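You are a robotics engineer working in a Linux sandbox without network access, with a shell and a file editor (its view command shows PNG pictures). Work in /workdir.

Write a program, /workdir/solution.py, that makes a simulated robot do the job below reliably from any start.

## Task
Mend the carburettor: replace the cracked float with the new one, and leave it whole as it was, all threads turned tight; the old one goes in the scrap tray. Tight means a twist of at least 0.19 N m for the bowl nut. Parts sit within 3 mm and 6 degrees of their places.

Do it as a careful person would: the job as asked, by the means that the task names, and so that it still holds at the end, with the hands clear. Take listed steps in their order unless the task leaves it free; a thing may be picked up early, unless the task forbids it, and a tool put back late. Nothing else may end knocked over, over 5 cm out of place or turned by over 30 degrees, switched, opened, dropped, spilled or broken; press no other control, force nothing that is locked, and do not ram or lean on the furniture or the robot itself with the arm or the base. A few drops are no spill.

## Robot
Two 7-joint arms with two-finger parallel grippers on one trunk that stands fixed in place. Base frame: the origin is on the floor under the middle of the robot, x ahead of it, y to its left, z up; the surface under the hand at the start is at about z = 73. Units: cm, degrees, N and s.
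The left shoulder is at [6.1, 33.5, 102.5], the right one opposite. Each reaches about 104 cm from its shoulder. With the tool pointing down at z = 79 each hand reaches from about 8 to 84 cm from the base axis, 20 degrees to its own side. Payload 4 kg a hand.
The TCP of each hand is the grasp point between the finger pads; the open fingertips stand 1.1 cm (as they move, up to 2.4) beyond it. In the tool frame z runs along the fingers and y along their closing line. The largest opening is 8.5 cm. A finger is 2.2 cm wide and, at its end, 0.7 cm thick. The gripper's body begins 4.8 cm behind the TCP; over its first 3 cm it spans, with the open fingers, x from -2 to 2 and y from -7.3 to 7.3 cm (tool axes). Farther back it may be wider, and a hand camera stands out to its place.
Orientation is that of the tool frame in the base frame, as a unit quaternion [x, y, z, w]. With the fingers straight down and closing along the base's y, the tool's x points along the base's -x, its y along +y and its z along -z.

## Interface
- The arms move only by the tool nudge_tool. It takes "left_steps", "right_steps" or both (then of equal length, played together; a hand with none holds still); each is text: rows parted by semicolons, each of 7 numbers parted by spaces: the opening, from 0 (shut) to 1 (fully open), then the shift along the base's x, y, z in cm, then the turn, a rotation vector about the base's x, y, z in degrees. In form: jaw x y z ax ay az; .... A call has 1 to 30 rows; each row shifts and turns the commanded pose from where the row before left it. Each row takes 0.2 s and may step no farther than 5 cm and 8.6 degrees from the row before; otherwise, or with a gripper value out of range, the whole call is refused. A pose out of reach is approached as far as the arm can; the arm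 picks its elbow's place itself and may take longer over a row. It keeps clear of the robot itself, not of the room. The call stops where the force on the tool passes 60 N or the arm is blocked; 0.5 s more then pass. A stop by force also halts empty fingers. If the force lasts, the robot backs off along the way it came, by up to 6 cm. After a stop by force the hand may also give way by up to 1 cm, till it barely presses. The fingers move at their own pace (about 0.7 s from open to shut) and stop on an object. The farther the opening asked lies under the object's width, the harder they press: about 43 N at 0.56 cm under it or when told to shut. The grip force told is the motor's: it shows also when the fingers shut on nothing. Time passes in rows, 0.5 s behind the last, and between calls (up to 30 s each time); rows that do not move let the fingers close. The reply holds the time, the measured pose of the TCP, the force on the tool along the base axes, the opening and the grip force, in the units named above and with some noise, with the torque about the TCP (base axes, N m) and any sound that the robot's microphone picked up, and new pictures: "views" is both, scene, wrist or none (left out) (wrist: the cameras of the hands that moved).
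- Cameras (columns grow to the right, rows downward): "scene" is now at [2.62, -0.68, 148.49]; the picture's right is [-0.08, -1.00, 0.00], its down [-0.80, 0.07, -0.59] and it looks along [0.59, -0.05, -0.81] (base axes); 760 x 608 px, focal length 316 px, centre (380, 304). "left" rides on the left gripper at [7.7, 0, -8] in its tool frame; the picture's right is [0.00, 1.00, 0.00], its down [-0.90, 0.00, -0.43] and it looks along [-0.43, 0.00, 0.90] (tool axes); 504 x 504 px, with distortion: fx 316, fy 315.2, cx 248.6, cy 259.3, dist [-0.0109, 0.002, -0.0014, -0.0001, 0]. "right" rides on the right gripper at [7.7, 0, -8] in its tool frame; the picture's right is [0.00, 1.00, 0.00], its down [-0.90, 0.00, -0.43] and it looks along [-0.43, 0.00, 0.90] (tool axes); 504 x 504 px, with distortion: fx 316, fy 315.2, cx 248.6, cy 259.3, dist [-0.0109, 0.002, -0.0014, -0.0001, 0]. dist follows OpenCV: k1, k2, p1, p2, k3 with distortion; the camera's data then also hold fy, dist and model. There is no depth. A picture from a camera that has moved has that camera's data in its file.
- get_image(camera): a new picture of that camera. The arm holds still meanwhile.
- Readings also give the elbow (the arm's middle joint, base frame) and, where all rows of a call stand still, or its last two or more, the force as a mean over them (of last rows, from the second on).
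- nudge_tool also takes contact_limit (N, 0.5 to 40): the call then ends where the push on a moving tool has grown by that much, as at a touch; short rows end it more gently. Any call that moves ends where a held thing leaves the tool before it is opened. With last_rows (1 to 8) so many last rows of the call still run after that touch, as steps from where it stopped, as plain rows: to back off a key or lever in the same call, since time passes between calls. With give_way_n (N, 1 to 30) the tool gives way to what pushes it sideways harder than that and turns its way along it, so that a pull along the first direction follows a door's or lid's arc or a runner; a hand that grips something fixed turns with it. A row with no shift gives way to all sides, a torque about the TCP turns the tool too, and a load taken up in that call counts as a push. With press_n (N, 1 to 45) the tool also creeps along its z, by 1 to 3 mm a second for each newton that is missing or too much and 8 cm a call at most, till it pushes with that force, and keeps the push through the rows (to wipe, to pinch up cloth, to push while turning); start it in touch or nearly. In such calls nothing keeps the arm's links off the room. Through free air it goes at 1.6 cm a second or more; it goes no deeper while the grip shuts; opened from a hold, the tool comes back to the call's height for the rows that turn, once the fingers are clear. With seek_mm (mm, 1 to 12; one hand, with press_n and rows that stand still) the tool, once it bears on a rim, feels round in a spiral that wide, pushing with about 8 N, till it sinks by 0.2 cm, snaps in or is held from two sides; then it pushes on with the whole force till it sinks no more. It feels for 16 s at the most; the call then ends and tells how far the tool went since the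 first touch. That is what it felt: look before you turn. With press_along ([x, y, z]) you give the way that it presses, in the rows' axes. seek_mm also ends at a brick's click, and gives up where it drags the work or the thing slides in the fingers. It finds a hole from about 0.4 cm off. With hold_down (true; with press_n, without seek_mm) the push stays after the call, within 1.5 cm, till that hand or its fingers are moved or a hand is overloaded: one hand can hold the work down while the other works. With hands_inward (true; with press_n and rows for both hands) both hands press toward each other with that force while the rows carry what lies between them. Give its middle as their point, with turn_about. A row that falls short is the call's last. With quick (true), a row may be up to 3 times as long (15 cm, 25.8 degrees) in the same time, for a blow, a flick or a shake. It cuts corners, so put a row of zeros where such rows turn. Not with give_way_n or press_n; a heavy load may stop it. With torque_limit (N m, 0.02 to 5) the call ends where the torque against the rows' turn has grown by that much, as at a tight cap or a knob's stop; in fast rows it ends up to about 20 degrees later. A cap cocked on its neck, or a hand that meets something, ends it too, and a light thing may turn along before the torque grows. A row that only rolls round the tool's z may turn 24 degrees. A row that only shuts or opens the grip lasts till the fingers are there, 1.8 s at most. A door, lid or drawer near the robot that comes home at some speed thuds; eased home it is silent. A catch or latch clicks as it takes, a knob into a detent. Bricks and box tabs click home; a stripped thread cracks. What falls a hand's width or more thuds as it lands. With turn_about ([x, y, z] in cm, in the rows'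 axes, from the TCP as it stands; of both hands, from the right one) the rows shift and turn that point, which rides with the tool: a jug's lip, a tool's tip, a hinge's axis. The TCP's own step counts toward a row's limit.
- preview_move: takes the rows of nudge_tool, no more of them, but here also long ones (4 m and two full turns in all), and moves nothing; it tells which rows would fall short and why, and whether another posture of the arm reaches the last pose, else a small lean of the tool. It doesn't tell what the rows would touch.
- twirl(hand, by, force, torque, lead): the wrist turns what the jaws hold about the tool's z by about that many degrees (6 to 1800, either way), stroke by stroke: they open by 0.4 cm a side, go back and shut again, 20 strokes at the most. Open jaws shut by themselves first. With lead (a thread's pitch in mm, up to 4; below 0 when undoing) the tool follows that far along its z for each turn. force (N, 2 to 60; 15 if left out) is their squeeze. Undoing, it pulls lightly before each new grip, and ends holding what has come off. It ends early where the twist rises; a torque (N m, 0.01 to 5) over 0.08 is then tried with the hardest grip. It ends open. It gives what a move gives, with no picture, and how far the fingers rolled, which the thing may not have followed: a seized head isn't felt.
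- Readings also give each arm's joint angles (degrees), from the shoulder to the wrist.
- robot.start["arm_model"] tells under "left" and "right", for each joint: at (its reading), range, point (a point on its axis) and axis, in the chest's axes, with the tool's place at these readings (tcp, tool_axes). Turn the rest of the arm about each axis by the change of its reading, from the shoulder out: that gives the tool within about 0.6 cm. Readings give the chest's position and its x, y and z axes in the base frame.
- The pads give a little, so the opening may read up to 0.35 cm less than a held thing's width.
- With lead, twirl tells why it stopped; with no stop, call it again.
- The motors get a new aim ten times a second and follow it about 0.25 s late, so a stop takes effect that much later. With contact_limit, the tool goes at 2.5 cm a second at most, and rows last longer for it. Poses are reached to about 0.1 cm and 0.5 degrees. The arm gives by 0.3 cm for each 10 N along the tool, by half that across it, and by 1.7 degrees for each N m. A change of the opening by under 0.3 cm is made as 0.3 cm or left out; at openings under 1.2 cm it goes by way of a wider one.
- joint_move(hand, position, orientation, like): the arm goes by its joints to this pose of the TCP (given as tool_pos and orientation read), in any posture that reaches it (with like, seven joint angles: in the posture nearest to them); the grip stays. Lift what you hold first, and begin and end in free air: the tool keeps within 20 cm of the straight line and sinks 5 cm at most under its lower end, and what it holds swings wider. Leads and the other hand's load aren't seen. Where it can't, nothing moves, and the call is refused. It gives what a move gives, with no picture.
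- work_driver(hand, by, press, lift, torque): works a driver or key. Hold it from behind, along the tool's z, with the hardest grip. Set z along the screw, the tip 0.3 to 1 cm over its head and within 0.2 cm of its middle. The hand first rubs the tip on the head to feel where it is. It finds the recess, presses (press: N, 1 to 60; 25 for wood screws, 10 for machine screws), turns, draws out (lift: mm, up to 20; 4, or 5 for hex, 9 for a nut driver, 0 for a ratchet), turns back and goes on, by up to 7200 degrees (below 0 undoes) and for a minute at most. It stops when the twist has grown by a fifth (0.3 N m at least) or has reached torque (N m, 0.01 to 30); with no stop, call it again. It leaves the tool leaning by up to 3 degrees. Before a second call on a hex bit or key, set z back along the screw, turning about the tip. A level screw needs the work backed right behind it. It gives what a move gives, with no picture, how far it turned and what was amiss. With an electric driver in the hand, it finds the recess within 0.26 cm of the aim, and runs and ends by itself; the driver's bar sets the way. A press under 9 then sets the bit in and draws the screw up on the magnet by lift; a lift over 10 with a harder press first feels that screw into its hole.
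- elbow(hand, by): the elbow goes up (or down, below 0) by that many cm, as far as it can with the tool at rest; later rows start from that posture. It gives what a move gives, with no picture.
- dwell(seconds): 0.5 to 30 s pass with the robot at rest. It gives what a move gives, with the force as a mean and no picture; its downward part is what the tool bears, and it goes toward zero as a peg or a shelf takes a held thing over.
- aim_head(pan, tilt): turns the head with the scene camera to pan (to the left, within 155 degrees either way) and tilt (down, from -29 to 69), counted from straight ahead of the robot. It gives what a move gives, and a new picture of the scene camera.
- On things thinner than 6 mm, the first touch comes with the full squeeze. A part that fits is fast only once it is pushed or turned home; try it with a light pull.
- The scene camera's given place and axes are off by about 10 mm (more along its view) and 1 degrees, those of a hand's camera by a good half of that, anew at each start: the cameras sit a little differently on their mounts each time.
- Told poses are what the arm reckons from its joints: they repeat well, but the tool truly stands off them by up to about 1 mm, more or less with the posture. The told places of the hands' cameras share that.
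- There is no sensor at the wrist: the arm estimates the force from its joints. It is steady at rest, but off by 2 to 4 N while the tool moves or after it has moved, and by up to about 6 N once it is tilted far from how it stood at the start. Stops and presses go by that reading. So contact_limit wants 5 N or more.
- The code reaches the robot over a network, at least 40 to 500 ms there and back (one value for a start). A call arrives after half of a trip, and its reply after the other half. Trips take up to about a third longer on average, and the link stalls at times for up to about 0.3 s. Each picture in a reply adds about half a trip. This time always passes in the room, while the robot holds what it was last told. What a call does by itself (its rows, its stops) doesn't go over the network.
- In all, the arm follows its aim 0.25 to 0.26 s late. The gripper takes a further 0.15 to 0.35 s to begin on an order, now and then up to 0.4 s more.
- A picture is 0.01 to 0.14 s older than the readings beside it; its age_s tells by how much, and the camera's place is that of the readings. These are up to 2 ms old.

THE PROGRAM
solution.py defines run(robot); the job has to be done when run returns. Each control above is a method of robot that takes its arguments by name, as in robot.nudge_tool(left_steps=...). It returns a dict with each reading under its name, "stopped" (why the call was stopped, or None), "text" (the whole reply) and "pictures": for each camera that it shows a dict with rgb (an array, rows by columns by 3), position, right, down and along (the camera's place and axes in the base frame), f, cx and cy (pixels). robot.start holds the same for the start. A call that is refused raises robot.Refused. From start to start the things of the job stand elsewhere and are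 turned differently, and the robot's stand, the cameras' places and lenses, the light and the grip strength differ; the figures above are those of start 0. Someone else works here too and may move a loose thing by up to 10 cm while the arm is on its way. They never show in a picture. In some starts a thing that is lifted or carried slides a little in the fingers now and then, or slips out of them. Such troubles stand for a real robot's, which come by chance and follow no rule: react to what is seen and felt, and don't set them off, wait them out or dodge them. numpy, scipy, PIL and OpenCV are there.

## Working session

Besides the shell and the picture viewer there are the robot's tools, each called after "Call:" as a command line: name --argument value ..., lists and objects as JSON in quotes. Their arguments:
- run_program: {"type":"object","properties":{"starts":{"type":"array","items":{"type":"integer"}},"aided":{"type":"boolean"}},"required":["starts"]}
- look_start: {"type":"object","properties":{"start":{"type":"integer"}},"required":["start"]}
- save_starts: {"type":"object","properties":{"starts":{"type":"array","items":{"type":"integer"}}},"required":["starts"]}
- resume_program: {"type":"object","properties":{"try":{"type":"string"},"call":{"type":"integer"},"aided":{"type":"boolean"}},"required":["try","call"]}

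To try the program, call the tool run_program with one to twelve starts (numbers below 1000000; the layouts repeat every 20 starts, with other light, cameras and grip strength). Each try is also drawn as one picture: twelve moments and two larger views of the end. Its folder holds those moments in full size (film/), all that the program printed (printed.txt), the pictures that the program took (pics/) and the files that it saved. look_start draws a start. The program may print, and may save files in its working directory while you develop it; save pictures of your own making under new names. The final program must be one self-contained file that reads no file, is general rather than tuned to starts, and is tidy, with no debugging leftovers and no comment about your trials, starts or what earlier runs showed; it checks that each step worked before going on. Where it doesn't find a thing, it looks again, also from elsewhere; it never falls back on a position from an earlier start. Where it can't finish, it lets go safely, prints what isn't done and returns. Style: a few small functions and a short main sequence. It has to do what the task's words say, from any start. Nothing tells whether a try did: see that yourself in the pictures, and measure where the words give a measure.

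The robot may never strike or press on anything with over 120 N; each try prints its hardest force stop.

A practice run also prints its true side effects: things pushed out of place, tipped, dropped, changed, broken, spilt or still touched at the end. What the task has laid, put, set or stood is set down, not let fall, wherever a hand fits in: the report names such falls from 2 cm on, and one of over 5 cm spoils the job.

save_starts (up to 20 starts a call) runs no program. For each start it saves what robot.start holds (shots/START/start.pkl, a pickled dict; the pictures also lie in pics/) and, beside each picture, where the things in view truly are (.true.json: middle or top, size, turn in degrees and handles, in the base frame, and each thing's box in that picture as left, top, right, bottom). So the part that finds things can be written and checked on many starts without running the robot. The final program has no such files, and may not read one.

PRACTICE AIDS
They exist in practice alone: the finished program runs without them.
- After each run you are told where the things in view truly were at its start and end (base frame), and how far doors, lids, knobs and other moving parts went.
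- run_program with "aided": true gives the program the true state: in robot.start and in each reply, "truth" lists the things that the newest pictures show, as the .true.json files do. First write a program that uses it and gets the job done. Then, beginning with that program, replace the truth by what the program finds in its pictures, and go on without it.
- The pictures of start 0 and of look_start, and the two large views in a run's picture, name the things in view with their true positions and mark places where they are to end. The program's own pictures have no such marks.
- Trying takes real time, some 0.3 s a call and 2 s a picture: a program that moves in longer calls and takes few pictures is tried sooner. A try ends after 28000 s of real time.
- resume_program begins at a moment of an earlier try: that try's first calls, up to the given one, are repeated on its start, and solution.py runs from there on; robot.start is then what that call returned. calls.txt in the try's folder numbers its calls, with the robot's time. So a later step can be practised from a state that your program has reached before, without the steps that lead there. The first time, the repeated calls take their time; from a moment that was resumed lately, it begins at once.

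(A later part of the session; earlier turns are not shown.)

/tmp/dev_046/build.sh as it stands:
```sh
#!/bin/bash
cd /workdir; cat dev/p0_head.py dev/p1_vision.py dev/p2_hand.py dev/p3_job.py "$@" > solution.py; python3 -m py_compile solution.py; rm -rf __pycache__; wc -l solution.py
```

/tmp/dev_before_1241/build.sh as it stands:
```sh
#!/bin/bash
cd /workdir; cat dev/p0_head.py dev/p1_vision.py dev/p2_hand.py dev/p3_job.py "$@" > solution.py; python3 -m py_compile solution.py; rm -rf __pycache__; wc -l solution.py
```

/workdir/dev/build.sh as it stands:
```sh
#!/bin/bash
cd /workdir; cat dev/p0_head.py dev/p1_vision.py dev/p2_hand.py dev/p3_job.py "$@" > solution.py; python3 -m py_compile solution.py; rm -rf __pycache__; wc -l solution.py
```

Call:
run_program --starts '[50003,51104,52206,53307,54408,55509,56610,57711,58815,59901,61013,62119]'

```text
start 50003: the program ran to its end; ended at 1149 s after 474 calls; force stops 0; side effects: none; picture: runs/069_start50003/film.png
truly, at the start (base frame, cm): new float middle [73.7, -7.5, 74.0], turned 100.0 degrees; float bowl middle [59.2, -5.0, 80.7], turned -90.0 degrees; bowl nut middle [59.2, -5.0, 83.6], turned -90.0 degrees; scrap tray top [71.2, 7.0, 73.4], turned -90.0 degrees; flange nut middle [57.9, 21.0, 74.8], turned -90.0 degrees; stem seal middle [57.9, 25.5, 74.8], turned -90.0 degrees; spring seat middle [57.9, 30.3, 75.2], turned -90.0 degrees; outer valve spring middle [63.6, 25.0, 75.9], turned -90.0 degrees; inner valve spring middle [63.6, 30.3, 75.9], turned -90.0 degrees; rocker carrier middle [69.5, 23.2, 75.1], turned -90.0 degrees; spring retainer middle [69.7, 30.7, 74.8], turned -90.0 degrees; lapped cylinder head middle [64.1, 41.6, 80.6], turned -90.0 degrees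; parts board middle [63.9, 41.5, 74.2], turned -90.0 degrees; scrap tray middle [71.2, 7.0, 74.2], turned -90.0 degrees; variator boss middle [56.7, -26.0, 74.9], turned -90.0 degrees; spring seat middle [57.9, 52.7, 75.2], turned -90.0 degrees
truly, at the end (base frame, cm): new float middle [59.2, -5.1, 80.1], turned -13.0 degrees; float bowl middle [59.2, -5.1, 80.7], turned -89.0 degrees; bowl nut middle [59.2, -5.0, 83.6], turned 178.0 degrees; cracked float middle [70.8, 6.4, 74.4], turned -77.0 degrees; scrap tray top [71.2, 7.0, 73.4], turned -90.0 degrees; roller weight middle [56.7, -50.0, 74.7], turned -90.0 degrees; spring seat middle [57.9, 52.7, 75.2], turned -90.0 degrees; roller weight middle [56.7, -54.5, 74.7], turned -90.0 degrees; roller weight middle [56.7, -59.0, 74.7], turned -90.0 degrees; inner valve spring middle [63.6, 52.7, 75.9], turned -90.0 degrees; roller weight middle [61.7, -50.0, 74.7], turned -90.0 degrees; roller weight middle [61.7, -54.5, 74.7], turned -90.0 degrees; roller holder middle [59.2, -54.5, 73.5], turned -90.0 degrees; roller weight middle [61.7, -59.0, 74.7], turned -90.0 degrees; lapped cylinder head middle [64.1, 41.6, 80.6], turned -90.0 degrees; parts board middle [63.9, 41.5, 74.2], turned -90.0 degrees
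The carburettor is mended.

start 51104: the program ran to its end; ended at 1119 s after 465 calls; force stops 0; side effects: none; picture: runs/069_start51104/film.png
truly, at the start (base frame, cm): new float middle [68.9, -13.4, 74.0], turned -104.0 degrees; float bowl middle [54.2, -10.0, 80.7], turned -90.0 degrees; bowl nut middle [54.2, -10.0, 83.6], turned -90.0 degrees; scrap tray top [66.2, 2.0, 73.4], turned -90.0 degrees; variator boss middle [51.7, -31.0, 74.9], turned -90.0 degrees; plate slide middle [57.2, -30.8, 73.8], turned -90.0 degrees; plate slide middle [61.7, -30.8, 73.8], turned -90.0 degrees; flange nut middle [52.9, 16.0, 74.8], turned -90.0 degrees; stem seal middle [52.9, 20.5, 74.8], turned -90.0 degrees; outer valve spring middle [58.6, 20.0, 75.9], turned -90.0 degrees; spring seat middle [52.9, 25.3, 75.2], turned -90.0 degrees; plate slide middle [66.2, -30.8, 73.8], turned -90.0 degrees; inner valve spring middle [58.6, 25.3, 75.9], turned -90.0 degrees; rocker carrier middle [64.5, 18.2, 75.1], turned -90.0 degrees; roller weight middle [51.7, -55.0, 74.7], turned -90.0 degrees; spring retainer middle [64.7, 25.7, 74.8], turned -90.0 degrees
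truly, at the end (base frame, cm): new float middle [54.3, -10.0, 80.1], turned -156.0 degrees; float bowl middle [54.3, -10.0, 80.7], turned -50.0 degrees; bowl nut middle [54.2, -10.0, 83.6], turned -122.0 degrees; cracked float middle [66.1, 2.0, 74.4], turned 55.0 degrees; scrap tray top [66.2, 2.0, 73.4], turned -90.0 degrees; spring seat middle [52.9, 47.7, 75.2], turned -90.0 degrees; roller weight middle [51.7, -55.0, 74.7], turned -90.0 degrees; roller weight middle [51.7, -59.5, 74.7], turned -90.0 degrees; inner valve spring middle [58.6, 47.7, 75.9], turned -90.0 degrees; roller weight middle [56.7, -55.0, 74.7], turned -90.0 degrees; roller weight middle [51.7, -64.0, 74.7], turned -90.0 degrees; roller weight middle [56.7, -59.5, 74.7], turned -90.0 degrees; roller holder middle [54.2, -59.5, 73.5], turned -90.0 degrees; roller weight middle [56.7, -64.0, 74.7], turned -90.0 degrees; lapped cylinder head middle [59.0, 36.6, 80.6], turned -90.0 degrees; spring retainer middle [64.7, 47.3, 74.8], turned -90.0 degrees
The carburettor is mended.

start 52206: the program ran to its end; ended at 1750 s after 695 calls; force stops 0; side effects: none; picture: runs/069_start52206/film.png
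truly, at the start (base frame, cm): new float middle [45.7, -10.7, 74.0], turned -58.0 degrees; float bowl middle [59.2, -5.0, 80.7], turned -90.0 degrees; bowl nut middle [59.2, -5.0, 83.6], turned -90.0 degrees; scrap tray top [71.2, 7.0, 73.4], turned -90.0 degrees; variator boss middle [56.7, -26.0, 74.9], turned -90.0 degrees; plate slide middle [62.2, -25.9, 73.8], turned -90.0 degrees; plate slide middle [66.7, -25.9, 73.8], turned -90.0 degrees; plate slide middle [71.2, -25.9, 73.8], turned -90.0 degrees; flange nut middle [57.9, 21.0, 74.8], turned -90.0 degrees; stem seal middle [57.9, 25.5, 74.8], turned -90.0 degrees; spring seat middle [57.9, 30.3, 75.2], turned -90.0 degrees; roller weight middle [56.7, -50.0, 74.7], turned -90.0 degrees; outer valve spring middle [63.6, 25.0, 75.9], turned -90.0 degrees; roller weight middle [61.7, -50.0, 74.7], turned -90.0 degrees; inner valve spring middle [63.6, 30.3, 75.9], turned -90.0 degrees
truly, at the end (base frame, cm): new float middle [59.2, -5.0, 80.1], turned -59.0 degrees; float bowl middle [59.2, -4.9, 80.7], turned -54.0 degrees; bowl nut middle [59.2, -5.0, 83.6], turned 18.0 degrees; cracked float middle [71.1, 6.6, 74.4], turned -89.0 degrees; scrap tray top [71.2, 7.0, 73.4], turned -90.0 degrees; spring seat middle [57.9, 52.7, 75.2], turned -90.0 degrees; roller weight middle [56.7, -50.0, 74.7], turned -90.0 degrees; roller weight middle [56.7, -54.5, 74.7], turned -90.0 degrees; roller weight middle [56.7, -59.0, 74.7], turned -90.0 degrees; inner valve spring middle [63.6, 52.7, 75.9], turned -90.0 degrees; roller weight middle [61.7, -50.0, 74.7], turned -90.0 degrees; roller weight middle [61.7, -54.5, 74.7], turned -90.0 degrees; roller holder middle [59.2, -54.5, 73.5], turned -90.0 degrees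; lapped cylinder head middle [64.1, 41.6, 80.6], turned -90.0 degrees; roller weight middle [61.7, -59.0, 74.7], turned -90.0 degrees; parts board middle [63.9, 41.5, 74.2], turned -90.0 degrees
jet baffle: it slipped out of the fingers
jet baffle: it slipped out of the fingers
float bowl: it is no longer there
float bowl: it slipped out of the fingers
bowl nut: it slipped out of the fingers
bowl nut: it takes no hold this way up
The carburettor is mended.

start 53307: the program ran to its end; ended at 1175 s after 459 calls; force stops 0; side effects: none; picture: runs/069_start53307/film.png
truly, at the start (base frame, cm): new float middle [42.9, -4.8, 74.0], turned -89.0 degrees; float bowl middle [59.2, -5.0, 80.7], turned -90.0 degrees; bowl nut middle [59.2, -5.0, 83.6], turned -90.0 degrees; scrap tray top [64.5, -14.8, 73.4], turned -150.0 degrees; variator boss middle [56.7, -26.0, 74.9], turned -90.0 degrees; plate slide middle [62.2, -25.8, 73.8], turned -90.0 degrees; plate slide middle [66.7, -25.8, 73.8], turned -90.0 degrees; flange nut middle [57.9, 21.0, 74.8], turned -90.0 degrees; roller weight middle [56.7, -50.0, 74.7], turned -90.0 degrees; scrap tray middle [64.5, -14.8, 74.2], turned -150.0 degrees; stem seal middle [57.9, 25.5, 74.8], turned -90.0 degrees; roller weight middle [61.7, -50.0, 74.7], turned -90.0 degrees; plate slide middle [71.2, -25.8, 73.8], turned -90.0 degrees; outer valve spring middle [63.6, 25.0, 75.9], turned -90.0 degrees; roller weight middle [56.7, -54.5, 74.7], turned -90.0 degrees; spring seat middle [57.9, 30.3, 75.2], turned -90.0 degrees
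truly, at the end (base frame, cm): new float middle [59.3, -5.0, 80.1], turned -108.0 degrees; float bowl middle [59.1, -4.9, 80.7], turned -97.0 degrees; bowl nut middle [59.2, -5.0, 83.6], turned -120.0 degrees; cracked float middle [64.6, -14.8, 74.4], turned -90.0 degrees; scrap tray top [64.5, -14.8, 73.4], turned -150.0 degrees; spring seat middle [57.9, 52.7, 75.2], turned -90.0 degrees; roller weight middle [56.7, -50.0, 74.7], turned -90.0 degrees; roller weight middle [56.7, -54.5, 74.7], turned -90.0 degrees; roller weight middle [56.7, -59.0, 74.7], turned -90.0 degrees; inner valve spring middle [63.6, 52.7, 75.9], turned -90.0 degrees; roller weight middle [61.7, -50.0, 74.7], turned -90.0 degrees; roller weight middle [61.7, -54.5, 74.7], turned -90.0 degrees; roller holder middle [59.2, -54.5, 73.5], turned -90.0 degrees; lapped cylinder head middle [64.0, 41.6, 80.6], turned -90.0 degrees; roller weight middle [61.7, -59.0, 74.7], turned -90.0 degrees; parts board middle [63.9, 41.5, 74.2], turned -90.0 degrees
The carburettor is mended.

start 54408: the program ran to its end; ended at 917 s after 400 calls; force stops 0; side effects: none; picture: runs/069_start54408/film.png
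truly, at the start (base frame, cm): new float middle [54.3, -6.7, 74.0], turned 131.0 degrees; float bowl middle [54.2, 5.0, 80.7], turned -90.0 degrees; bowl nut middle [54.2, 5.0, 83.6], turned -90.0 degrees; scrap tray top [66.2, 17.0, 73.4], turned -90.0 degrees; flange nut middle [52.9, 31.0, 74.8], turned -90.0 degrees; stem seal middle [52.9, 35.5, 74.8], turned -90.0 degrees; outer valve spring middle [58.6, 35.0, 75.9], turned -90.0 degrees; spring seat middle [52.9, 40.3, 75.2], turned -90.0 degrees; inner valve spring middle [58.6, 40.3, 75.9], turned -90.0 degrees; variator boss middle [51.7, -16.0, 74.9], turned -90.0 degrees; rocker carrier middle [64.5, 33.2, 75.1], turned -90.0 degrees; spring retainer middle [64.7, 40.7, 74.8], turned -90.0 degrees; plate slide middle [57.2, -15.8, 73.8], turned -90.0 degrees; lapped cylinder head middle [59.0, 51.6, 80.6], turned -90.0 degrees; scrap tray middle [66.2, 17.0, 74.2], turned -90.0 degrees; plate slide middle [61.7, -15.8, 73.8], turned -90.0 degrees
truly, at the end (base frame, cm): new float middle [54.3, -6.7, 74.0], turned 131.0 degrees; float bowl middle [54.2, 5.0, 80.7], turned 169.0 degrees; bowl nut middle [57.8, 26.8, 73.7], turned -137.0 degrees; scrap tray top [66.2, 17.0, 73.4], turned -90.0 degrees; lapped cylinder head middle [59.0, 51.6, 80.6], turned -90.0 degrees; roller weight middle [51.7, -49.0, 74.7], turned -90.0 degrees; roller weight middle [51.7, -44.5, 74.7], turned -90.0 degrees; roller weight middle [56.7, -49.0, 74.7], turned -90.0 degrees; spring seat middle [52.9, 62.7, 75.2], turned -90.0 degrees; spring seat middle [52.9, 40.3, 75.2], turned -90.0 degrees; roller weight middle [51.7, -40.0, 74.7], turned -90.0 degrees; roller weight middle [56.7, -44.5, 74.7], turned -90.0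 degrees; inner valve spring middle [58.6, 62.7, 75.9], turned -90.0 degrees; roller holder middle [54.2, -44.5, 73.5], turned -90.0 degrees; inner valve spring middle [58.6, 40.3, 75.9], turned -90.0 degrees; parts board middle [58.9, 51.5, 74.2], turned -90.0 degrees
Stopped, as the nut does not come undone. Not done: undo the nut, take off the nut, take off the bowl, take off the baffle, put the cracked float in the tray, put on the new float, press on the baffle, put on the bowl, tighten the nut, see that the cracked float is still in the tray.

start 55509: the program ran to its end; ended at 1215 s after 479 calls; force stops 0; side effects: none; picture: runs/069_start55509/film.png
truly, at the start (base frame, cm): new float middle [69.2, -6.8, 74.0], turned 25.0 degrees; float bowl middle [59.2, -5.0, 80.7], turned -90.0 degrees; bowl nut middle [59.2, -5.0, 83.6], turned -90.0 degrees; scrap tray top [71.2, 7.0, 73.4], turned -90.0 degrees; variator boss middle [56.7, -26.0, 74.9], turned -90.0 degrees; plate slide middle [62.2, -25.8, 73.8], turned -90.0 degrees; stem seal middle [57.9, 25.5, 74.8], turned -90.0 degrees; flange nut middle [57.9, 21.0, 74.8], turned -90.0 degrees; spring seat middle [57.9, 30.3, 75.2], turned -90.0 degrees; outer valve spring middle [63.6, 25.0, 75.9], turned -90.0 degrees; plate slide middle [66.7, -25.8, 73.8], turned -90.0 degrees; inner valve spring middle [63.6, 30.3, 75.9], turned -90.0 degrees; plate slide middle [71.2, -25.8, 73.8], turned -90.0 degrees; rocker carrier middle [69.5, 23.2, 75.1], turned -90.0 degrees; lapped cylinder head middle [64.0, 41.6, 80.6], turned -90.0 degrees; spring retainer middle [69.7, 30.7, 74.8], turned -90.0 degrees
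truly, at the end (base frame, cm): new float middle [59.2, -5.1, 80.1], turned 30.0 degrees; float bowl middle [59.2, -4.9, 80.7], turned -91.0 degrees; bowl nut middle [59.2, -5.0, 83.6], turned -87.0 degrees; cracked float middle [71.3, 6.9, 74.4], turned -89.0 degrees; scrap tray top [71.2, 7.0, 73.4], turned -90.0 degrees; spring seat middle [57.9, 52.7, 75.2], turned -90.0 degrees; roller weight middle [56.7, -50.0, 74.7], turned -90.0 degrees; roller weight middle [56.7, -54.5, 74.7], turned -90.0 degrees; roller weight middle [56.7, -59.0, 74.7], turned -90.0 degrees; inner valve spring middle [63.6, 52.7, 75.9], turned -90.0 degrees; roller weight middle [61.7, -50.0, 74.7], turned -90.0 degrees; roller weight middle [61.7, -54.5, 74.7], turned -90.0 degrees; roller holder middle [59.2, -54.5, 73.5], turned -90.0 degrees; lapped cylinder head middle [64.0, 41.6, 80.6], turned -90.0 degrees; roller weight middle [61.7, -59.0, 74.7], turned -90.0 degrees; parts board middle [63.9, 41.5, 74.2], turned -90.0 degrees
bowl nut: it is no longer there
The carburettor is mended.

start 56610: the program ran to its end; ended at 1242 s after 477 calls; force stops 0; side effects: none; picture: runs/069_start56610/film.png
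truly, at the start (base frame, cm): new float middle [78.0, 2.7, 74.0], turned 159.0 degrees; float bowl middle [64.2, 5.0, 80.7], turned -90.0 degrees; bowl nut middle [64.2, 5.0, 83.6], turned -90.0 degrees; scrap tray top [76.2, 17.0, 73.4], turned -90.0 degrees; variator boss middle [61.7, -16.0, 74.9], turned -90.0 degrees; plate slide middle [67.2, -15.8, 73.8], turned -90.0 degrees; flange nut middle [62.9, 31.0, 74.8], turned -90.0 degrees; stem seal middle [62.9, 35.5, 74.8], turned -90.0 degrees; plate slide middle [71.7, -15.8, 73.8], turned -90.0 degrees; roller weight middle [61.7, -40.0, 74.7], turned -90.0 degrees; spring seat middle [62.9, 40.3, 75.2], turned -90.0 degrees
truly, at the end (base frame, cm): float bowl middle [64.2, 5.0, 80.7], turned -89.0 degrees; bowl nut middle [64.2, 5.0, 83.6], turned -116.0 degrees; cracked float middle [76.1, 17.0, 74.4], turned -108.0 degrees; scrap tray top [76.2, 17.0, 73.4], turned -90.0 degrees; flange nut middle [62.9, 31.0, 74.8], turned -90.0 degrees; outer valve spring middle [68.6, 35.0, 75.9], turned -90.0 degrees; spring seat middle [62.9, 40.3, 75.2], turned -90.0 degrees; rocker carrier middle [74.5, 33.2, 75.1], turned -90.0 degrees; inner valve spring middle [68.6, 40.3, 75.9], turned -90.0 degrees; scrap tray middle [76.2, 17.0, 74.2], turned -90.0 degrees; spring retainer middle [74.7, 40.7, 74.8], turned -90.0 degrees; roller weight middle [61.7, -49.0, 74.7], turned -90.0 degrees; roller weight middle [61.7, -44.5, 74.7], turned -90.0 degrees; roller weight middle [61.7, -40.0, 74.7], turned -90.0 degrees; lapped cylinder head middle [69.0, 51.6, 80.6], turned -90.0 degrees; roller weight middle [66.7, -49.0, 74.7], turned -90.0 degrees
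Stopped, as the hand cannot get at the stem. Not done: tighten the nut, see that the cracked float is still in the tray.

start 57711: the program ran to its end; ended at 1179 s after 470 calls; force stops 0; side effects: none; picture: runs/069_start57711/film.png
truly, at the start (base frame, cm): new float middle [60.9, 17.8, 74.0], turned 13.0 degrees; float bowl middle [64.2, 5.0, 80.7], turned -90.0 degrees; bowl nut middle [64.2, 5.0, 83.6], turned -90.0 degrees; scrap tray top [76.2, 17.0, 73.4], turned -90.0 degrees; variator boss middle [61.7, -16.0, 74.9], turned -90.0 degrees; plate slide middle [67.2, -15.9, 73.8], turned -90.0 degrees; flange nut middle [62.9, 31.0, 74.8], turned -90.0 degrees; plate slide middle [71.7, -15.9, 73.8], turned -90.0 degrees; stem seal middle [62.9, 35.5, 74.8], turned -90.0 degrees; spring seat middle [62.9, 40.3, 75.2], turned -90.0 degrees; roller weight middle [61.7, -40.0, 74.7], turned -90.0 degrees; outer valve spring middle [68.6, 35.0, 75.9], turned -90.0 degrees; plate slide middle [76.2, -15.9, 73.8], turned -90.0 degrees; inner valve spring middle [68.6, 40.3, 75.9], turned -90.0 degrees; roller weight middle [66.7, -40.0, 74.7], turned -90.0 degrees; roller weight middle [61.7, -44.5, 74.7], turned -90.0 degrees
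truly, at the end (base frame, cm): float bowl middle [64.2, 5.0, 80.7], turned -88.0 degrees; bowl nut middle [64.2, 5.0, 83.6], turned -158.0 degrees; cracked float middle [76.4, 17.1, 74.4], turned -106.0 degrees; scrap tray top [76.2, 17.0, 73.4], turned -90.0 degrees; roller weight middle [61.7, -49.0, 74.7], turned -90.0 degrees; roller weight middle [61.7, -44.5, 74.7], turned -90.0 degrees; spring seat middle [62.9, 62.7, 75.2], turned -90.0 degrees; roller weight middle [61.7, -40.0, 74.7], turned -90.0 degrees; spring seat middle [62.9, 40.3, 75.2], turned -90.0 degrees; lapped cylinder head middle [69.1, 51.6, 80.6], turned -90.0 degrees; roller weight middle [66.7, -49.0, 74.7], turned -90.0 degrees; roller holder middle [64.2, -44.5, 73.5], turned -90.0 degrees; roller weight middle [66.7, -44.5, 74.7], turned -90.0 degrees; stem seal middle [62.9, 35.5, 74.8], turned -90.0 degrees; inner valve spring middle [68.6, 62.7, 75.9], turned -90.0 degrees; roller weight middle [66.7, -40.0, 74.7], turned -90.0 degrees
new float: it slipped out of the fingers
The carburettor is mended.

start 58815: the program ran to its end; ended at 1110 s after 452 calls; force stops 0; side effects: none; picture: runs/069_start58815/film.png
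truly, at the start (base frame, cm): new float middle [45.1, -15.6, 74.0], turned -77.0 degrees; float bowl middle [54.2, 0.0, 80.7], turned -90.0 degrees; bowl nut middle [54.2, 0.0, 83.6], turned -90.0 degrees; scrap tray top [66.2, 12.0, 73.4], turned -90.0 degrees; variator boss middle [51.7, -21.0, 74.9], turned -90.0 degrees; flange nut middle [52.9, 26.0, 74.8], turned -90.0 degrees; outer valve spring middle [58.6, 30.0, 75.9], turned -90.0 degrees; stem seal middle [52.9, 30.5, 74.8], turned -90.0 degrees; plate slide middle [57.2, -20.8, 73.8], turned -90.0 degrees; plate slide middle [61.7, -20.8, 73.8], turned -90.0 degrees; rocker carrier middle [64.5, 28.2, 75.1], turned -90.0 degrees; spring seat middle [52.9, 35.3, 75.2], turned -90.0 degrees; inner valve spring middle [58.6, 35.3, 75.9], turned -90.0 degrees; scrap tray middle [66.2, 12.0, 74.2], turned -90.0 degrees; plate slide middle [66.2, -20.8, 73.8], turned -90.0 degrees; spring retainer middle [64.7, 35.7, 74.8], turned -90.0 degrees
truly, at the end (base frame, cm): float bowl middle [54.3, 0.0, 80.7], turned -41.0 degrees; bowl nut middle [54.2, 0.0, 83.6], turned -123.0 degrees; cracked float middle [66.4, 12.2, 74.4], turned -145.0 degrees; scrap tray top [66.2, 12.0, 73.4], turned -90.0 degrees; roller weight middle [51.7, -54.0, 74.7], turned -90.0 degrees; roller weight middle [51.7, -49.5, 74.7], turned -90.0 degrees; spring seat middle [52.9, 57.7, 75.2], turned -90.0 degrees; lapped cylinder head middle [59.0, 46.6, 80.6], turned -90.0 degrees; roller weight middle [51.7, -45.0, 74.7], turned -90.0 degrees; roller weight middle [56.7, -54.0, 74.7], turned -90.0 degrees; inner valve spring middle [58.6, 57.7, 75.9], turned -90.0 degrees; roller weight middle [56.7, -49.5, 74.7], turned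 -90.0 degrees; roller holder middle [54.2, -49.5, 73.5], turned -90.0 degrees; roller weight middle [56.7, -45.0, 74.7], turned -90.0 degrees; parts board middle [58.9, 46.5, 74.2], turned -90.0 degrees; spring seat middle [52.9, 35.3, 75.2], turned -90.0 degrees
The carburettor is mended.

start 59901: the program ran to its end; ended at 1154 s after 459 calls; force stops 0; side effects: none; picture: runs/069_start59901/film.png
truly, at the start (base frame, cm): new float middle [64.8, -5.3, 74.0], turned 72.0 degrees; float bowl middle [59.2, 5.0, 80.7], turned -90.0 degrees; bowl nut middle [59.2, 5.0, 83.6], turned -90.0 degrees; scrap tray top [71.2, 17.0, 73.4], turned -90.0 degrees; flange nut middle [57.9, 31.0, 74.8], turned -90.0 degrees; stem seal middle [57.9, 35.5, 74.8], turned -90.0 degrees; spring seat middle [57.9, 40.3, 75.2], turned -90.0 degrees; outer valve spring middle [63.6, 35.0, 75.9], turned -90.0 degrees; variator boss middle [56.7, -16.0, 74.9], turned -90.0 degrees; inner valve spring middle [63.6, 40.3, 75.9], turned -90.0 degrees; rocker carrier middle [69.5, 33.2, 75.1], turned -90.0 degrees; plate slide middle [62.2, -15.9, 73.8], turned -90.0 degrees; spring retainer middle [69.7, 40.7, 74.8], turned -90.0 degrees; lapped cylinder head middle [64.1, 51.6, 80.6], turned -90.0 degrees; plate slide middle [66.7, -15.9, 73.8], turned -90.0 degrees; scrap tray middle [71.2, 17.0, 74.2], turned -90.0 degrees
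truly, at the end (base frame, cm): float bowl middle [59.2, 5.1, 80.7], turned -81.0 degrees; bowl nut middle [59.2, 5.0, 83.6], turned -122.0 degrees; cracked float middle [71.1, 16.9, 74.4], turned -96.0 degrees; scrap tray top [71.2, 17.0, 73.4], turned -90.0 degrees; roller weight middle [56.7, -49.0, 74.7], turned -90.0 degrees; roller weight middle [56.7, -44.5, 74.7], turned -90.0 degrees; lapped cylinder head middle [64.1, 51.6, 80.6], turned -90.0 degrees; spring seat middle [57.9, 62.7, 75.2], turned -90.0 degrees; spring seat middle [57.9, 40.3, 75.2], turned -90.0 degrees; roller weight middle [56.7, -40.0, 74.7], turned -90.0 degrees; roller weight middle [61.7, -49.0, 74.7], turned -90.0 degrees; roller weight middle [61.7, -44.5, 74.7], turned -90.0 degrees; roller holder middle [59.2, -44.5, 73.5], turned -90.0 degrees; inner valve spring middle [63.6, 62.7, 75.9], turned -90.0 degrees; inner valve spring middle [63.6, 40.3, 75.9], turned -90.0 degrees; roller weight middle [61.7, -40.0, 74.7], turned -90.0 degrees
The carburettor is mended.

start 61013: the program ran to its end; ended at 1229 s after 514 calls; force stops 0; side effects: none; picture: runs/069_start61013/film.png
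truly, at the start (base frame, cm): new float middle [35.6, -10.4, 74.0], turned -114.0 degrees; float bowl middle [54.2, -10.0, 80.7], turned -90.0 degrees; bowl nut middle [54.2, -10.0, 83.6], turned -90.0 degrees; scrap tray top [66.2, 2.0, 73.4], turned -90.0 degrees; variator boss middle [51.7, -31.0, 74.9], turned -90.0 degrees; plate slide middle [57.2, -30.8, 73.8], turned -90.0 degrees; plate slide middle [61.7, -30.8, 73.8], turned -90.0 degrees; flange nut middle [52.9, 16.0, 74.8], turned -90.0 degrees; stem seal middle [52.9, 20.5, 74.8], turned -90.0 degrees; plate slide middle [66.2, -30.8, 73.8], turned -90.0 degrees; outer valve spring middle [58.6, 20.0, 75.9], turned -90.0 degrees; roller weight middle [51.7, -55.0, 74.7], turned -90.0 degrees; spring seat middle [52.9, 25.3, 75.2], turned -90.0 degrees; roller weight middle [56.7, -55.0, 74.7], turned -90.0 degrees; inner valve spring middle [58.6, 25.3, 75.9], turned -90.0 degrees; rocker carrier middle [64.5, 18.2, 75.1], turned -90.0 degrees
truly, at the end (base frame, cm): new float middle [54.2, -9.9, 80.1], turned -146.0 degrees; float bowl middle [54.2, -9.9, 80.7], turned -90.0 degrees; bowl nut middle [54.2, -10.0, 83.6], turned -117.0 degrees; cracked float middle [66.1, 2.0, 74.4], turned 25.0 degrees; scrap tray top [66.2, 2.0, 73.4], turned -90.0 degrees; spring seat middle [52.9, 47.7, 75.2], turned -90.0 degrees; roller weight middle [51.7, -55.0, 74.7], turned -90.0 degrees; roller weight middle [51.7, -59.5, 74.7], turned -90.0 degrees; inner valve spring middle [58.6, 47.7, 75.9], turned -90.0 degrees; roller weight middle [56.7, -55.0, 74.7], turned -90.0 degrees; roller weight middle [51.7, -64.0, 74.7], turned -90.0 degrees; roller weight middle [56.7, -59.5, 74.7], turned -90.0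 degrees; roller holder middle [54.2, -59.5, 73.5], turned -90.0 degrees; roller weight middle [56.7, -64.0, 74.7], turned -90.0 degrees; lapped cylinder head middle [59.0, 36.6, 80.6], turned -90.0 degrees; spring retainer middle [64.7, 47.3, 74.8], turned -90.0 degrees
jet baffle: it slipped out of the fingers
jet baffle: it slipped out of the fingers
The carburettor is mended.

start 62119: the program ran to its end; ended at 1499 s after 536 calls; force stops 0; side effects: none; picture: runs/069_start62119/film.png
truly, at the start (base frame, cm): new float middle [48.4, -2.6, 74.0], turned 18.0 degrees; float bowl middle [59.2, 5.0, 80.7], turned -90.0 degrees; bowl nut middle [59.2, 5.0, 83.6], turned -90.0 degrees; scrap tray top [66.0, -5.7, 73.4], turned -80.0 degrees; flange nut middle [57.9, 31.0, 74.8], turned -90.0 degrees; variator boss middle [56.7, -16.0, 74.9], turned -90.0 degrees; stem seal middle [57.9, 35.5, 74.8], turned -90.0 degrees; outer valve spring middle [63.6, 35.0, 75.9], turned -90.0 degrees; plate slide middle [62.2, -15.8, 73.8], turned -90.0 degrees; spring seat middle [57.9, 40.3, 75.2], turned -90.0 degrees; rocker carrier middle [69.5, 33.2, 75.1], turned -90.0 degrees; inner valve spring middle [63.6, 40.3, 75.9], turned -90.0 degrees; plate slide middle [66.7, -15.8, 73.8], turned -90.0 degrees; roller weight middle [56.7, -40.0, 74.7], turned -90.0 degrees; roller weight middle [61.7, -40.0, 74.7], turned -90.0 degrees; plate slide middle [71.2, -15.8, 73.8], turned -90.0 degrees
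truly, at the end (base frame, cm): float bowl middle [59.2, 5.0, 80.7], turned -167.0 degrees; bowl nut middle [59.2, 5.0, 83.6], turned -117.0 degrees; cracked float middle [65.5, -5.6, 74.4], turned -129.0 degrees; scrap tray top [66.0, -5.7, 73.4], turned -80.0 degrees; roller weight middle [56.7, -49.0, 74.7], turned -90.0 degrees; roller weight middle [56.7, -44.5, 74.7], turned -90.0 degrees; lapped cylinder head middle [64.0, 51.6, 80.6], turned -90.0 degrees; spring seat middle [57.9, 62.7, 75.2], turned -90.0 degrees; spring seat middle [57.9, 40.3, 75.2], turned -90.0 degrees; roller weight middle [56.7, -40.0, 74.7], turned -90.0 degrees; roller weight middle [61.7, -49.0, 74.7], turned -90.0 degrees; roller weight middle [61.7, -44.5, 74.7], turned -90.0 degrees; roller holder middle [59.2, -44.5, 73.5], turned -90.0 degrees; inner valve spring middle [63.6, 62.7, 75.9], turned -90.0 degrees; inner valve spring middle [63.6, 40.3, 75.9], turned -90.0 degrees; roller weight middle [61.7, -40.0, 74.7], turned -90.0 degrees
float bowl: it slipped out of the fingers
cracked float: it slipped out of the fingers
float bowl: it slipped out of the fingers
float bowl: it slipped out of the fingers
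The carburettor is mended.
```

View /workdir/runs/069_start54408/film.png

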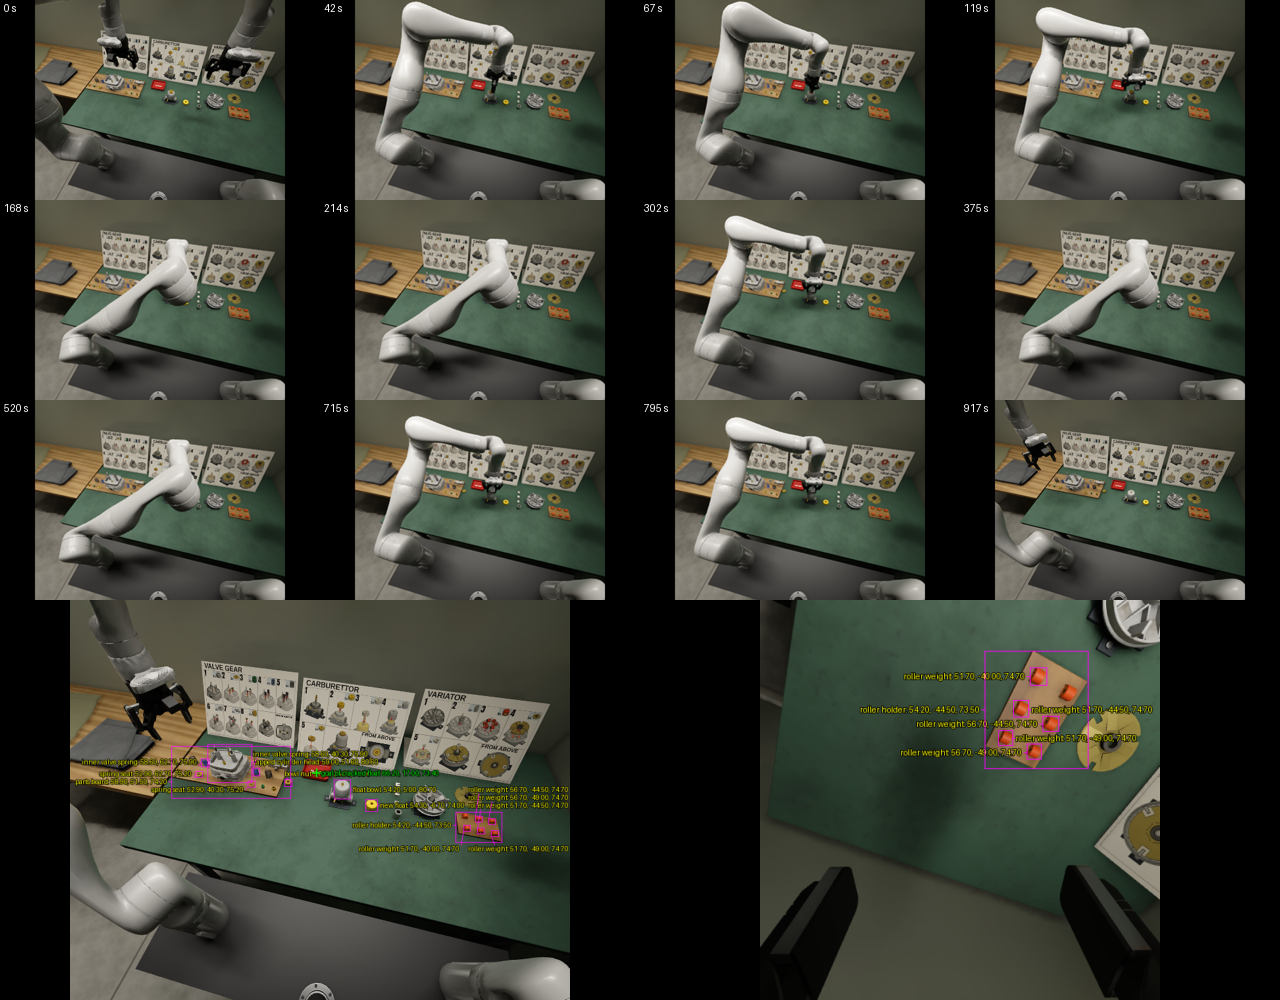

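```bash
cd /workdir/runs/069_start54408 && ls . film | head -40; cut -c1-230 calls.txt | sed -n 28,110p
```

```text
.:
calls.txt
film
film.png
pics
printed.txt
solution.py

film:
00_0s.png
01_42s.png
02_67s.png
03_119s.png
04_168s.png
05_214s.png
06_302s.png
07_375s.png
08_520s.png
09_715s.png
10_795s.png
11_917s.png
28 66.7 s nudge_tool
29 69.2 s nudge_tool
30 70.2 s nudge_tool
31 78.8 s nudge_tool
32 79.9 s nudge_tool
33 83.6 s nudge_tool
34 84.0 s get_image
35 88.3 s nudge_tool
36 88.6 s get_image
37 92.9 s nudge_tool
38 93.2 s get_image
39 96.8 s nudge_tool
40 97.1 s get_image
41 101.4 s nudge_tool
42 101.7 s get_image
43 105.8 s nudge_tool
44 106.1 s get_image
45 109.8 s nudge_tool
46 110.1 s get_image
47 114.4 s nudge_tool
48 114.7 s get_image
49 118.9 s nudge_tool
50 119.2 s get_image
51 121.9 s nudge_tool
52 122.2 s get_image
53 126.6 s nudge_tool
54 126.9 s get_image
55 131.1 s nudge_tool
56 131.3 s get_image
57 133.3 s nudge_tool
58 140.8 s nudge_tool
59 143.0 s nudge_tool
60 144.3 s nudge_tool
61 145.9 s nudge_tool
62 150.1 s nudge_tool
63 151.4 s nudge_tool
64 152.4 s nudge_tool
65 154.8 s nudge_tool
66 159.3 s nudge_tool
67 160.7 s nudge_tool
68 162.2 s nudge_tool
69 166.5 s nudge_tool
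70 167.8 s nudge_tool
71 168.8 s nudge_tool
72 171.2 s nudge_tool
73 175.7 s nudge_tool
74 176.6 s nudge_tool
75 178.2 s nudge_tool
76 182.3 s nudge_tool
77 183.7 s nudge_tool
78 184.6 s nudge_tool
79 187.0 s nudge_tool
80 191.3 s nudge_tool
81 192.3 s nudge_tool
82 194.1 s nudge_tool
83 198.5 s nudge_tool
84 199.8 s nudge_tool
85 200.8 s nudge_tool
86 202.8 s nudge_tool
87 207.8 s nudge_tool
88 208.8 s nudge_tool
89 210.3 s nudge_tool
90 214.4 s nudge_tool
91 215.8 s nudge_tool
92 216.7 s nudge_tool
93 219.1 s nudge_tool
94 223.4 s nudge_tool
95 224.4 s nudge_tool
96 226.0 s nudge_tool
97 230.2 s nudge_tool
98 231.6 s nudge_tool
99 232.5 s nudge_tool
100 235.1 s nudge_tool
101 239.3 s nudge_tool
102 240.2 s nudge_tool
103 242.0 s nudge_tool
104 246.2 s nudge_tool
105 247.5 s nudge_tool
106 248.5 s nudge_tool
107 250.9 s nudge_tool
108 255.2 s nudge_tool
109 256.2 s nudge_tool
110 257.9 s nudge_tool
```

```bash
cd /workdir/runs/069_start56610 && cut -c1-260 calls.txt | tail -50
```

```text
428 932.5 s get_image
429 936.9 s nudge_tool
430 937.2 s get_image
431 942.1 s nudge_tool
432 946.4 s nudge_tool
433 947.8 s nudge_tool
434 1008.2 s twirl
435 1009.4 s nudge_tool
436 1010.4 s nudge_tool
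437 1012.2 s nudge_tool
438 1013.6 s nudge_tool
439 1014.6 s nudge_tool
440 1016.1 s nudge_tool
441 1017.3 s nudge_tool
442 1018.7 s nudge_tool
443 1079.4 s twirl
444 1080.6 s nudge_tool
445 1081.6 s nudge_tool
446 1083.3 s nudge_tool
447 1084.7 s nudge_tool
448 1085.7 s nudge_tool
449 1087.3 s nudge_tool
450 1088.5 s nudge_tool
451 1089.9 s nudge_tool
452 1150.3 s twirl
453 1151.5 s nudge_tool
454 1152.4 s nudge_tool
455 1154.0 s nudge_tool
456 1155.4 s nudge_tool
457 1156.4 s nudge_tool
458 1158.0 s nudge_tool
459 1159.2 s nudge_tool
460 1160.4 s nudge_tool
461 1183.0 s twirl
462 1188.0 s nudge_tool
463 1209.8 s twirl
464 1215.5 s nudge_tool
465 1217.2 s nudge_tool
466 1223.1 s nudge_tool
467 1225.1 s nudge_tool
468 1226.0 s nudge_tool
469 1227.8 s nudge_tool
470 1229.9 s nudge_tool
471 1231.8 s nudge_tool
472 1233.7 s nudge_tool
473 1236.0 s nudge_tool
474 1237.2 s nudge_tool
475 1239.5 s nudge_tool
476 1240.5 s nudge_tool
477 1241.5 s nudge_tool
```

```bash
cd /workdir && cat dev/harness.py; echo -------; cat dev/x.py; echo ------; cat dev/x_retwist.py; echo -----; cat dev/sum.py; cat dev/ed.py
```

```text
# ---- dev logging only
import pickle, time
np.set_printoptions(precision=2, suppress=True, linewidth=200)
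LOG=[]; OUT=open('dev.txt','w'); NOW=[0]; CALLS=open('calls.log','w')
def say(*a): print('%4.0f'%NOW[0],*a,file=OUT,flush=True)
_run=run
class Spy:
    def __init__(s,r): s.r=r; s.start=r.start; s.Refused=r.Refused; s.last=None; s.n=0
    def __getattr__(s,n):
        def f(**k):
            rep=getattr(s.r,n)(**k); NOW[0]=rep.get('t',NOW[0])
            s.n+=1; sd=k.get('hand') or k.get('camera') or ('left' if 'left_steps' in k else 'right')
            if n!='get_image':
                rows=np.array([[float(x) for x in r.split()] for r in k[sd+'_steps'].split(';')]) if sd+'_steps' in k else np.zeros((1,7))
                R=Rotation.from_quat(rep[sd+'_orientation']).as_matrix()
                _print(s.n,'%.0f'%NOW[0],n[:5],len(rows),'j%.2f'%(rows[0,0]*8.5),rows[:,1:].sum(0),{a:b for a,b in k.items() if 'steps' not in a},'->',np.array(rep[sd+'_tool_pos']),'yaw %.0f'%np.degrees(np.arctan2(-R[0,1],R[1,1])),'z',R[:2,2],'w',rep[sd+'_gripper_width'],'F',rep[sd+'_ft_force'],'T',rep[sd+'_ft_torque'],'q',rep[sd+'_joint angles'],(rep['stopped'] or '')[:200],file=CALLS,flush=True)
            if n=='get_image': s.last=rep
            else: s.rep=rep
            if rep.get('stopped') and 'contact' not in str(k): say('   stop',n,rep['stopped'][:110])
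            if 'sound' in rep.get('text','') : say('   sound',[l for l in rep['text'].split('\n') if 'sound' in l])
            return rep
        return f
_view=Hand.view
def view(h):
    v=_view(h); r=h.robot.last; v.id=len(LOG); v.truth={t['name']:t for t in r.get('truth',[]) if 'centre' in t}
    LOG.append(dict(kind='view',pic=r['pictures'][h.side],mount=h.mount.copy(),ref=h.bench_colour,truth=v.truth)); return v
Hand.view=view
def true(views,name):
    return next((v.truth[name] for v in views[::-1] if name in v.truth),None)
def report(kind,views,name,pl,**k):
    t=true(views,name); LOG.append(dict(kind=kind,ids=[v.id for v in views],name=name,place=tuple(pl),truth=t,mount=views[0].mount.copy(),**k))
    say(kind,len(LOG)-1,name,'%.2f'%pl.score,pl.centre,'tilt %.0f'%np.degrees(np.arccos(np.clip(pl.axis[2],-1,1))),*(('err',pl.centre-t['centre'],t['tilt']) if t else ('unseen',)))
_part,_tray,_nut,_match=spot_part,spot_tray,spot_nut,match
def spot_part(views,spot,part,base,whole,occ,**k): pl=_part(views,spot,part,base,whole,occ,**k); report('part',views,part.name,pl,spot=spot,base=base.copy(),whole=[v.id for v in whole]); return pl
def spot_tray(views,spot): pl=_tray(views,spot); report('tray',views,'scrap tray',pl,spot=spot); return pl
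def spot_nut(views,spot): pl=_nut(views,spot); report('nut',views,'bowl nut',pl,spot=spot); return pl
_scorer=scorer
def scorer(views,part): f=_scorer(views,part); f.views=views; return f
def match(f,part,c,a,*k):
    pl=_match(f,part,c,a,*k)
    if len(c)==300: report('hover',f.views,part.name,pl)
    return pl
def traced(cls,name,after):
    f=getattr(cls,name)
    def g(s,*a,**k):
        r=f(s,*a,**k); after(s,r,*a); return r
    setattr(cls,name,g)
traced(Job,'measure',lambda s,r:(say('measure',s.hand.side,s.base,np.degrees(s.hand.mount[:3]),s.hand.mount[3:]),LOG.append(dict(kind='measure',base=s.base.copy(),side=s.hand.side,mount=s.hand.mount.copy(),nut_top=s.nut_top,whole=[v.id for v in s.whole]))))
traced(Job,'put',lambda s,r,part,grip,goal,views:say('put',part.name,r,'miss',s.hand.tcp+s.hand.turn.apply(grip.offset)-goal,'lean %.0f'%s.hand.lean))
traced(Job,'feel_nut',lambda s,r:say('nut top %.2f'%r))
_fast=Hand.is_fast
def is_fast(h,pull):
    z=h.tcp[2]; p=h.play; seen=[]
    def play(*a,**k): p(*a,**k); seen.append(h.tcp[2]-z)
    h.play=play; r=_fast(h,pull); del h.play; say('   pull %.2f'%seen[0],h.width,h.tcp); return r
Hand.is_fast=is_fast
_grip=plan_grip
def plan_grip(h,base,views,part,place,daring):
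    g=_grip(h,base,views,part,place,daring); say('grip twist %.0f lean %.0f up %.0f'%(h.sign*(g.yaw-h.yaw_for(place.centre,0)),g.lean,g.upright),g.offset); return g
_print=print
def print(*a,**k):
    if not k: say('PRINT',*a)
    _print(*a,**k)
def run(robot):
    try: (main if 'main' in globals() else _run)(Spy(robot))
    finally: pickle.dump(LOG,open('log.pkl','wb'))

def restore(robot,folder,side=None):
    log=pickle.load(open(f'/workdir/runs/{folder}/log.pkl','rb')); k,m=next((k,e) for k,e in enumerate(log) if e['kind']=='measure')
    hand=Hand(robot,m.get('side',side)); hand.mount[:]=m['mount']; hand.bench_colour=log[k-1]['ref']; hand.opening=min(hand.width,WIDEST)
    job=Job(hand,m['base']); job.nut_top=m['base'][2]+11.3; job.whole=[]
    for i in range(k-4,k):
        v=View(log[i]['pic'],hand.mount,hand.bench_colour); v.id=len(LOG); LOG.append(log[i]); job.whole.append(v)
    LOG.append(dict(m,side=hand.side))
    job.seen={thing: job.base for thing in (NUT, BOWL, BAFFLE, OLD, NEW, "tray")}
    return hand,job
-------


def main(robot):
    import json,glob
    d='/workdir/runs/061_start35415/pics/'
    def pic(n):
        p=json.load(open(d+f'{n:03d}_left.json')); p['rgb']=cv2.imread(d+f'{n:03d}_left.png')[...,::-1].copy(); return p
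    hand=Hand(robot,'left'); hand.opening=hand.width; hand.bench_colour=np.median(log_colour(pic(5)['rgb'])[50:320,100:400],(0,1))
    def V(*n):
        vs=[View(pic(k),hand.mount,hand.bench_colour) for k in n]
        for v in vs: v.id=0; v.truth={}
        return vs
    whole=V(17,20,22,25); nut=np.array([54.2,0,83.6]); views=V(10,12,15)+whole
    for k in (2.5,1.5,.3): calibrate(views,hand.mount,nut,k)
    job=Job(hand,nut-NUT_TIGHT*UP); job.whole=whole; job.note_bare(views); job.seen=dict.fromkeys(PARTS,job.base); job.seen[OLD]=job.seen['tray']=np.array([66.3,12.1,74.4])
    job.note_bare(V(*[int(f[len(d):][:3]) for f in glob.glob(d+'*_left.png') if 30<int(f[len(d):][:3])<460]))
    try: job.fit(NUT,job.tighten_nut)
    except Trouble as e: print(e)
    hand.withdraw()
------


def run(robot):
    r=robot.aim_head(pan=0,tilt=50); nut=next(t for t in r['truth'] if t['name']=='bowl nut'); c=np.array(nut['centre'])
    hand=Hand(robot,'left' if c[1]>-2 else 'right'); job=Job(hand,c-NUT_TIGHT*UP)
    def yaw():
        r=robot.get_image(camera=hand.side); return next(t['yaw'] for t in r['truth'] if t['name']=='bowl nut')
    job.to_stem(NUT_TIGHT+2.2,4,165); out=[yaw()]
    for torque in (0.2,0.25):
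        job.to_stem(NUT_TIGHT+2.2,4,165); hand.read(robot.twirl(hand=hand.side,by=90,force=30,lead=1,torque=torque)); out+=[(torque,hand.stopped[:110],yaw())]
    print(out); job.let_go()
-----
# brief of dev.txt: only the unusual lines
import sys,glob,re
import numpy as np
for d in [d for a in sys.argv[1:] for d in sorted(glob.glob(f'runs/{a}*'))]:
    print('==',d[5:]); pulls=[]
    for l in open(d+'/dev.txt'):
        l=l.rstrip(); w=l.split()
        m=re.search(r'(\d\.\d\d) \[.*tilt (\d+) err \[(.*)\] (\d+)',l)
        if w[1]=='pull': pulls.append(w[2]+('b' if float(w[3])<2.5 else '')); continue
        if m:
            sc=float(m[1]); e=np.array(m[3].split(),float); tt=int(m[4])
            if w[1]=='tray' and np.hypot(*e[:2])<4: continue
            if w[1]=='nut' and sc>.55 and np.abs(e).max()<2: continue
            if w[1] in('part','hover') and sc>.62 and np.hypot(*e[:2])<.25 and abs(e[2])<.32 and tt==0 and not ('bowl' in l and 'nut' not in l and int(m[2])>20): continue
        if w[1]=='grip' and abs(float(w[5]))<=15 and abs(float(w[7]))<=15: continue
        if w[1]=='put' and 'True' in l and np.abs(np.array(re.search(r'\[(.*)\]',l)[1].split(),float)).max()<.3: continue
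        if 'torque asked' in l or 'held thing left' in l: continue
        print(l[:150])
    print('   pulls',' '.join(p for p in pulls if p!='0.00'),len(pulls))
def sub(f,a,b,n=1):
    s=open(f).read(); assert s.count(a)>=1,(f,a); open(f,'w').write(s.replace(a,b) if n==0 else s.replace(a,b,n))
p0,p1,p2,p3,h=('dev/p0_head.py','dev/p1_vision.py','dev/p2_hand.py','dev/p3_job.py','dev/harness.py')
```

View /workdir/runs/069_start56610/film.png

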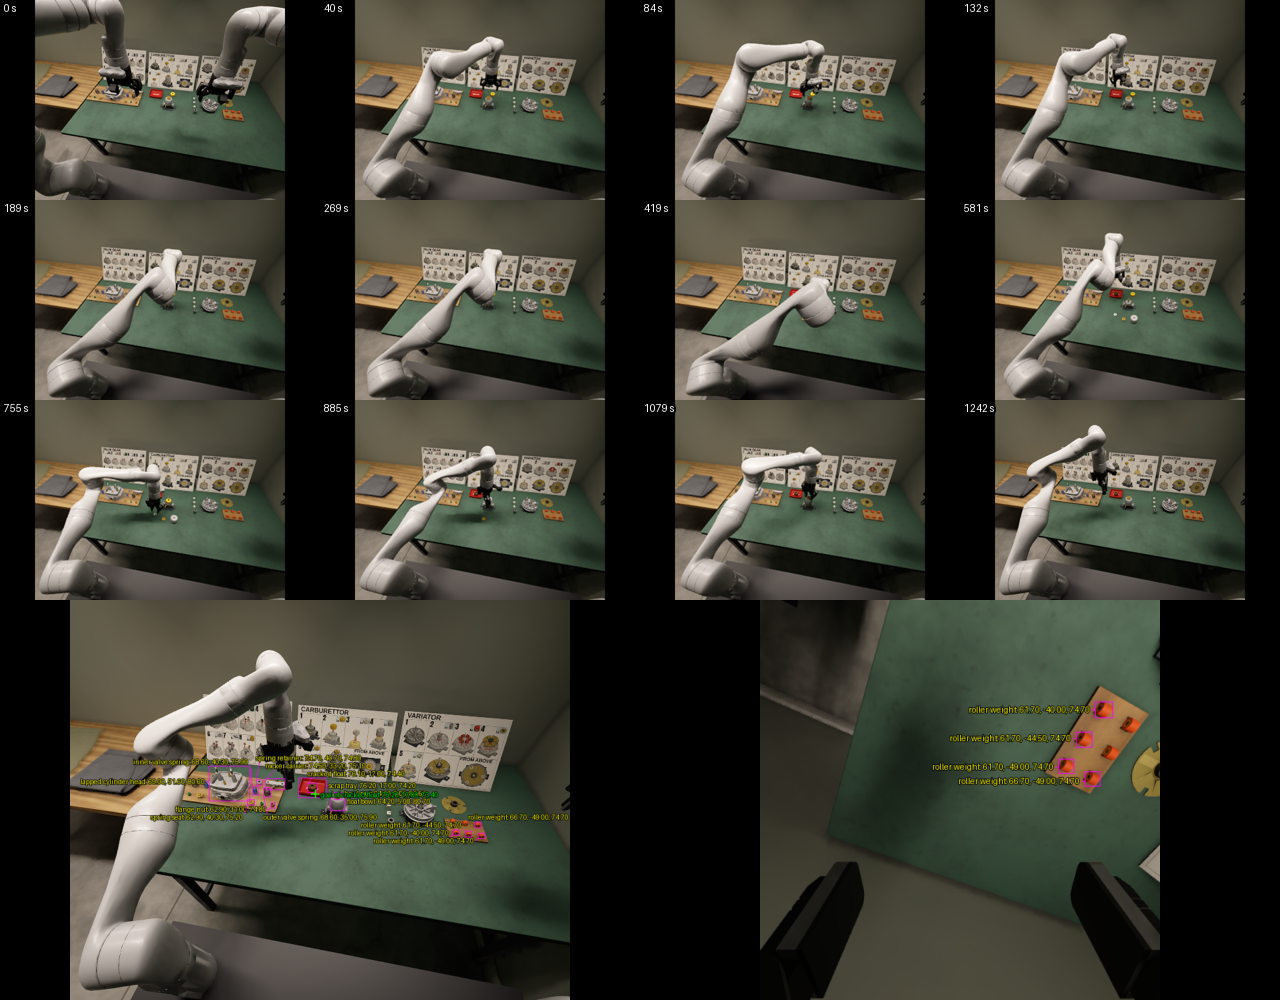

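```bash
cd /workdir && dev/build.sh dev/harness.py
```

```text
901 solution.py
```

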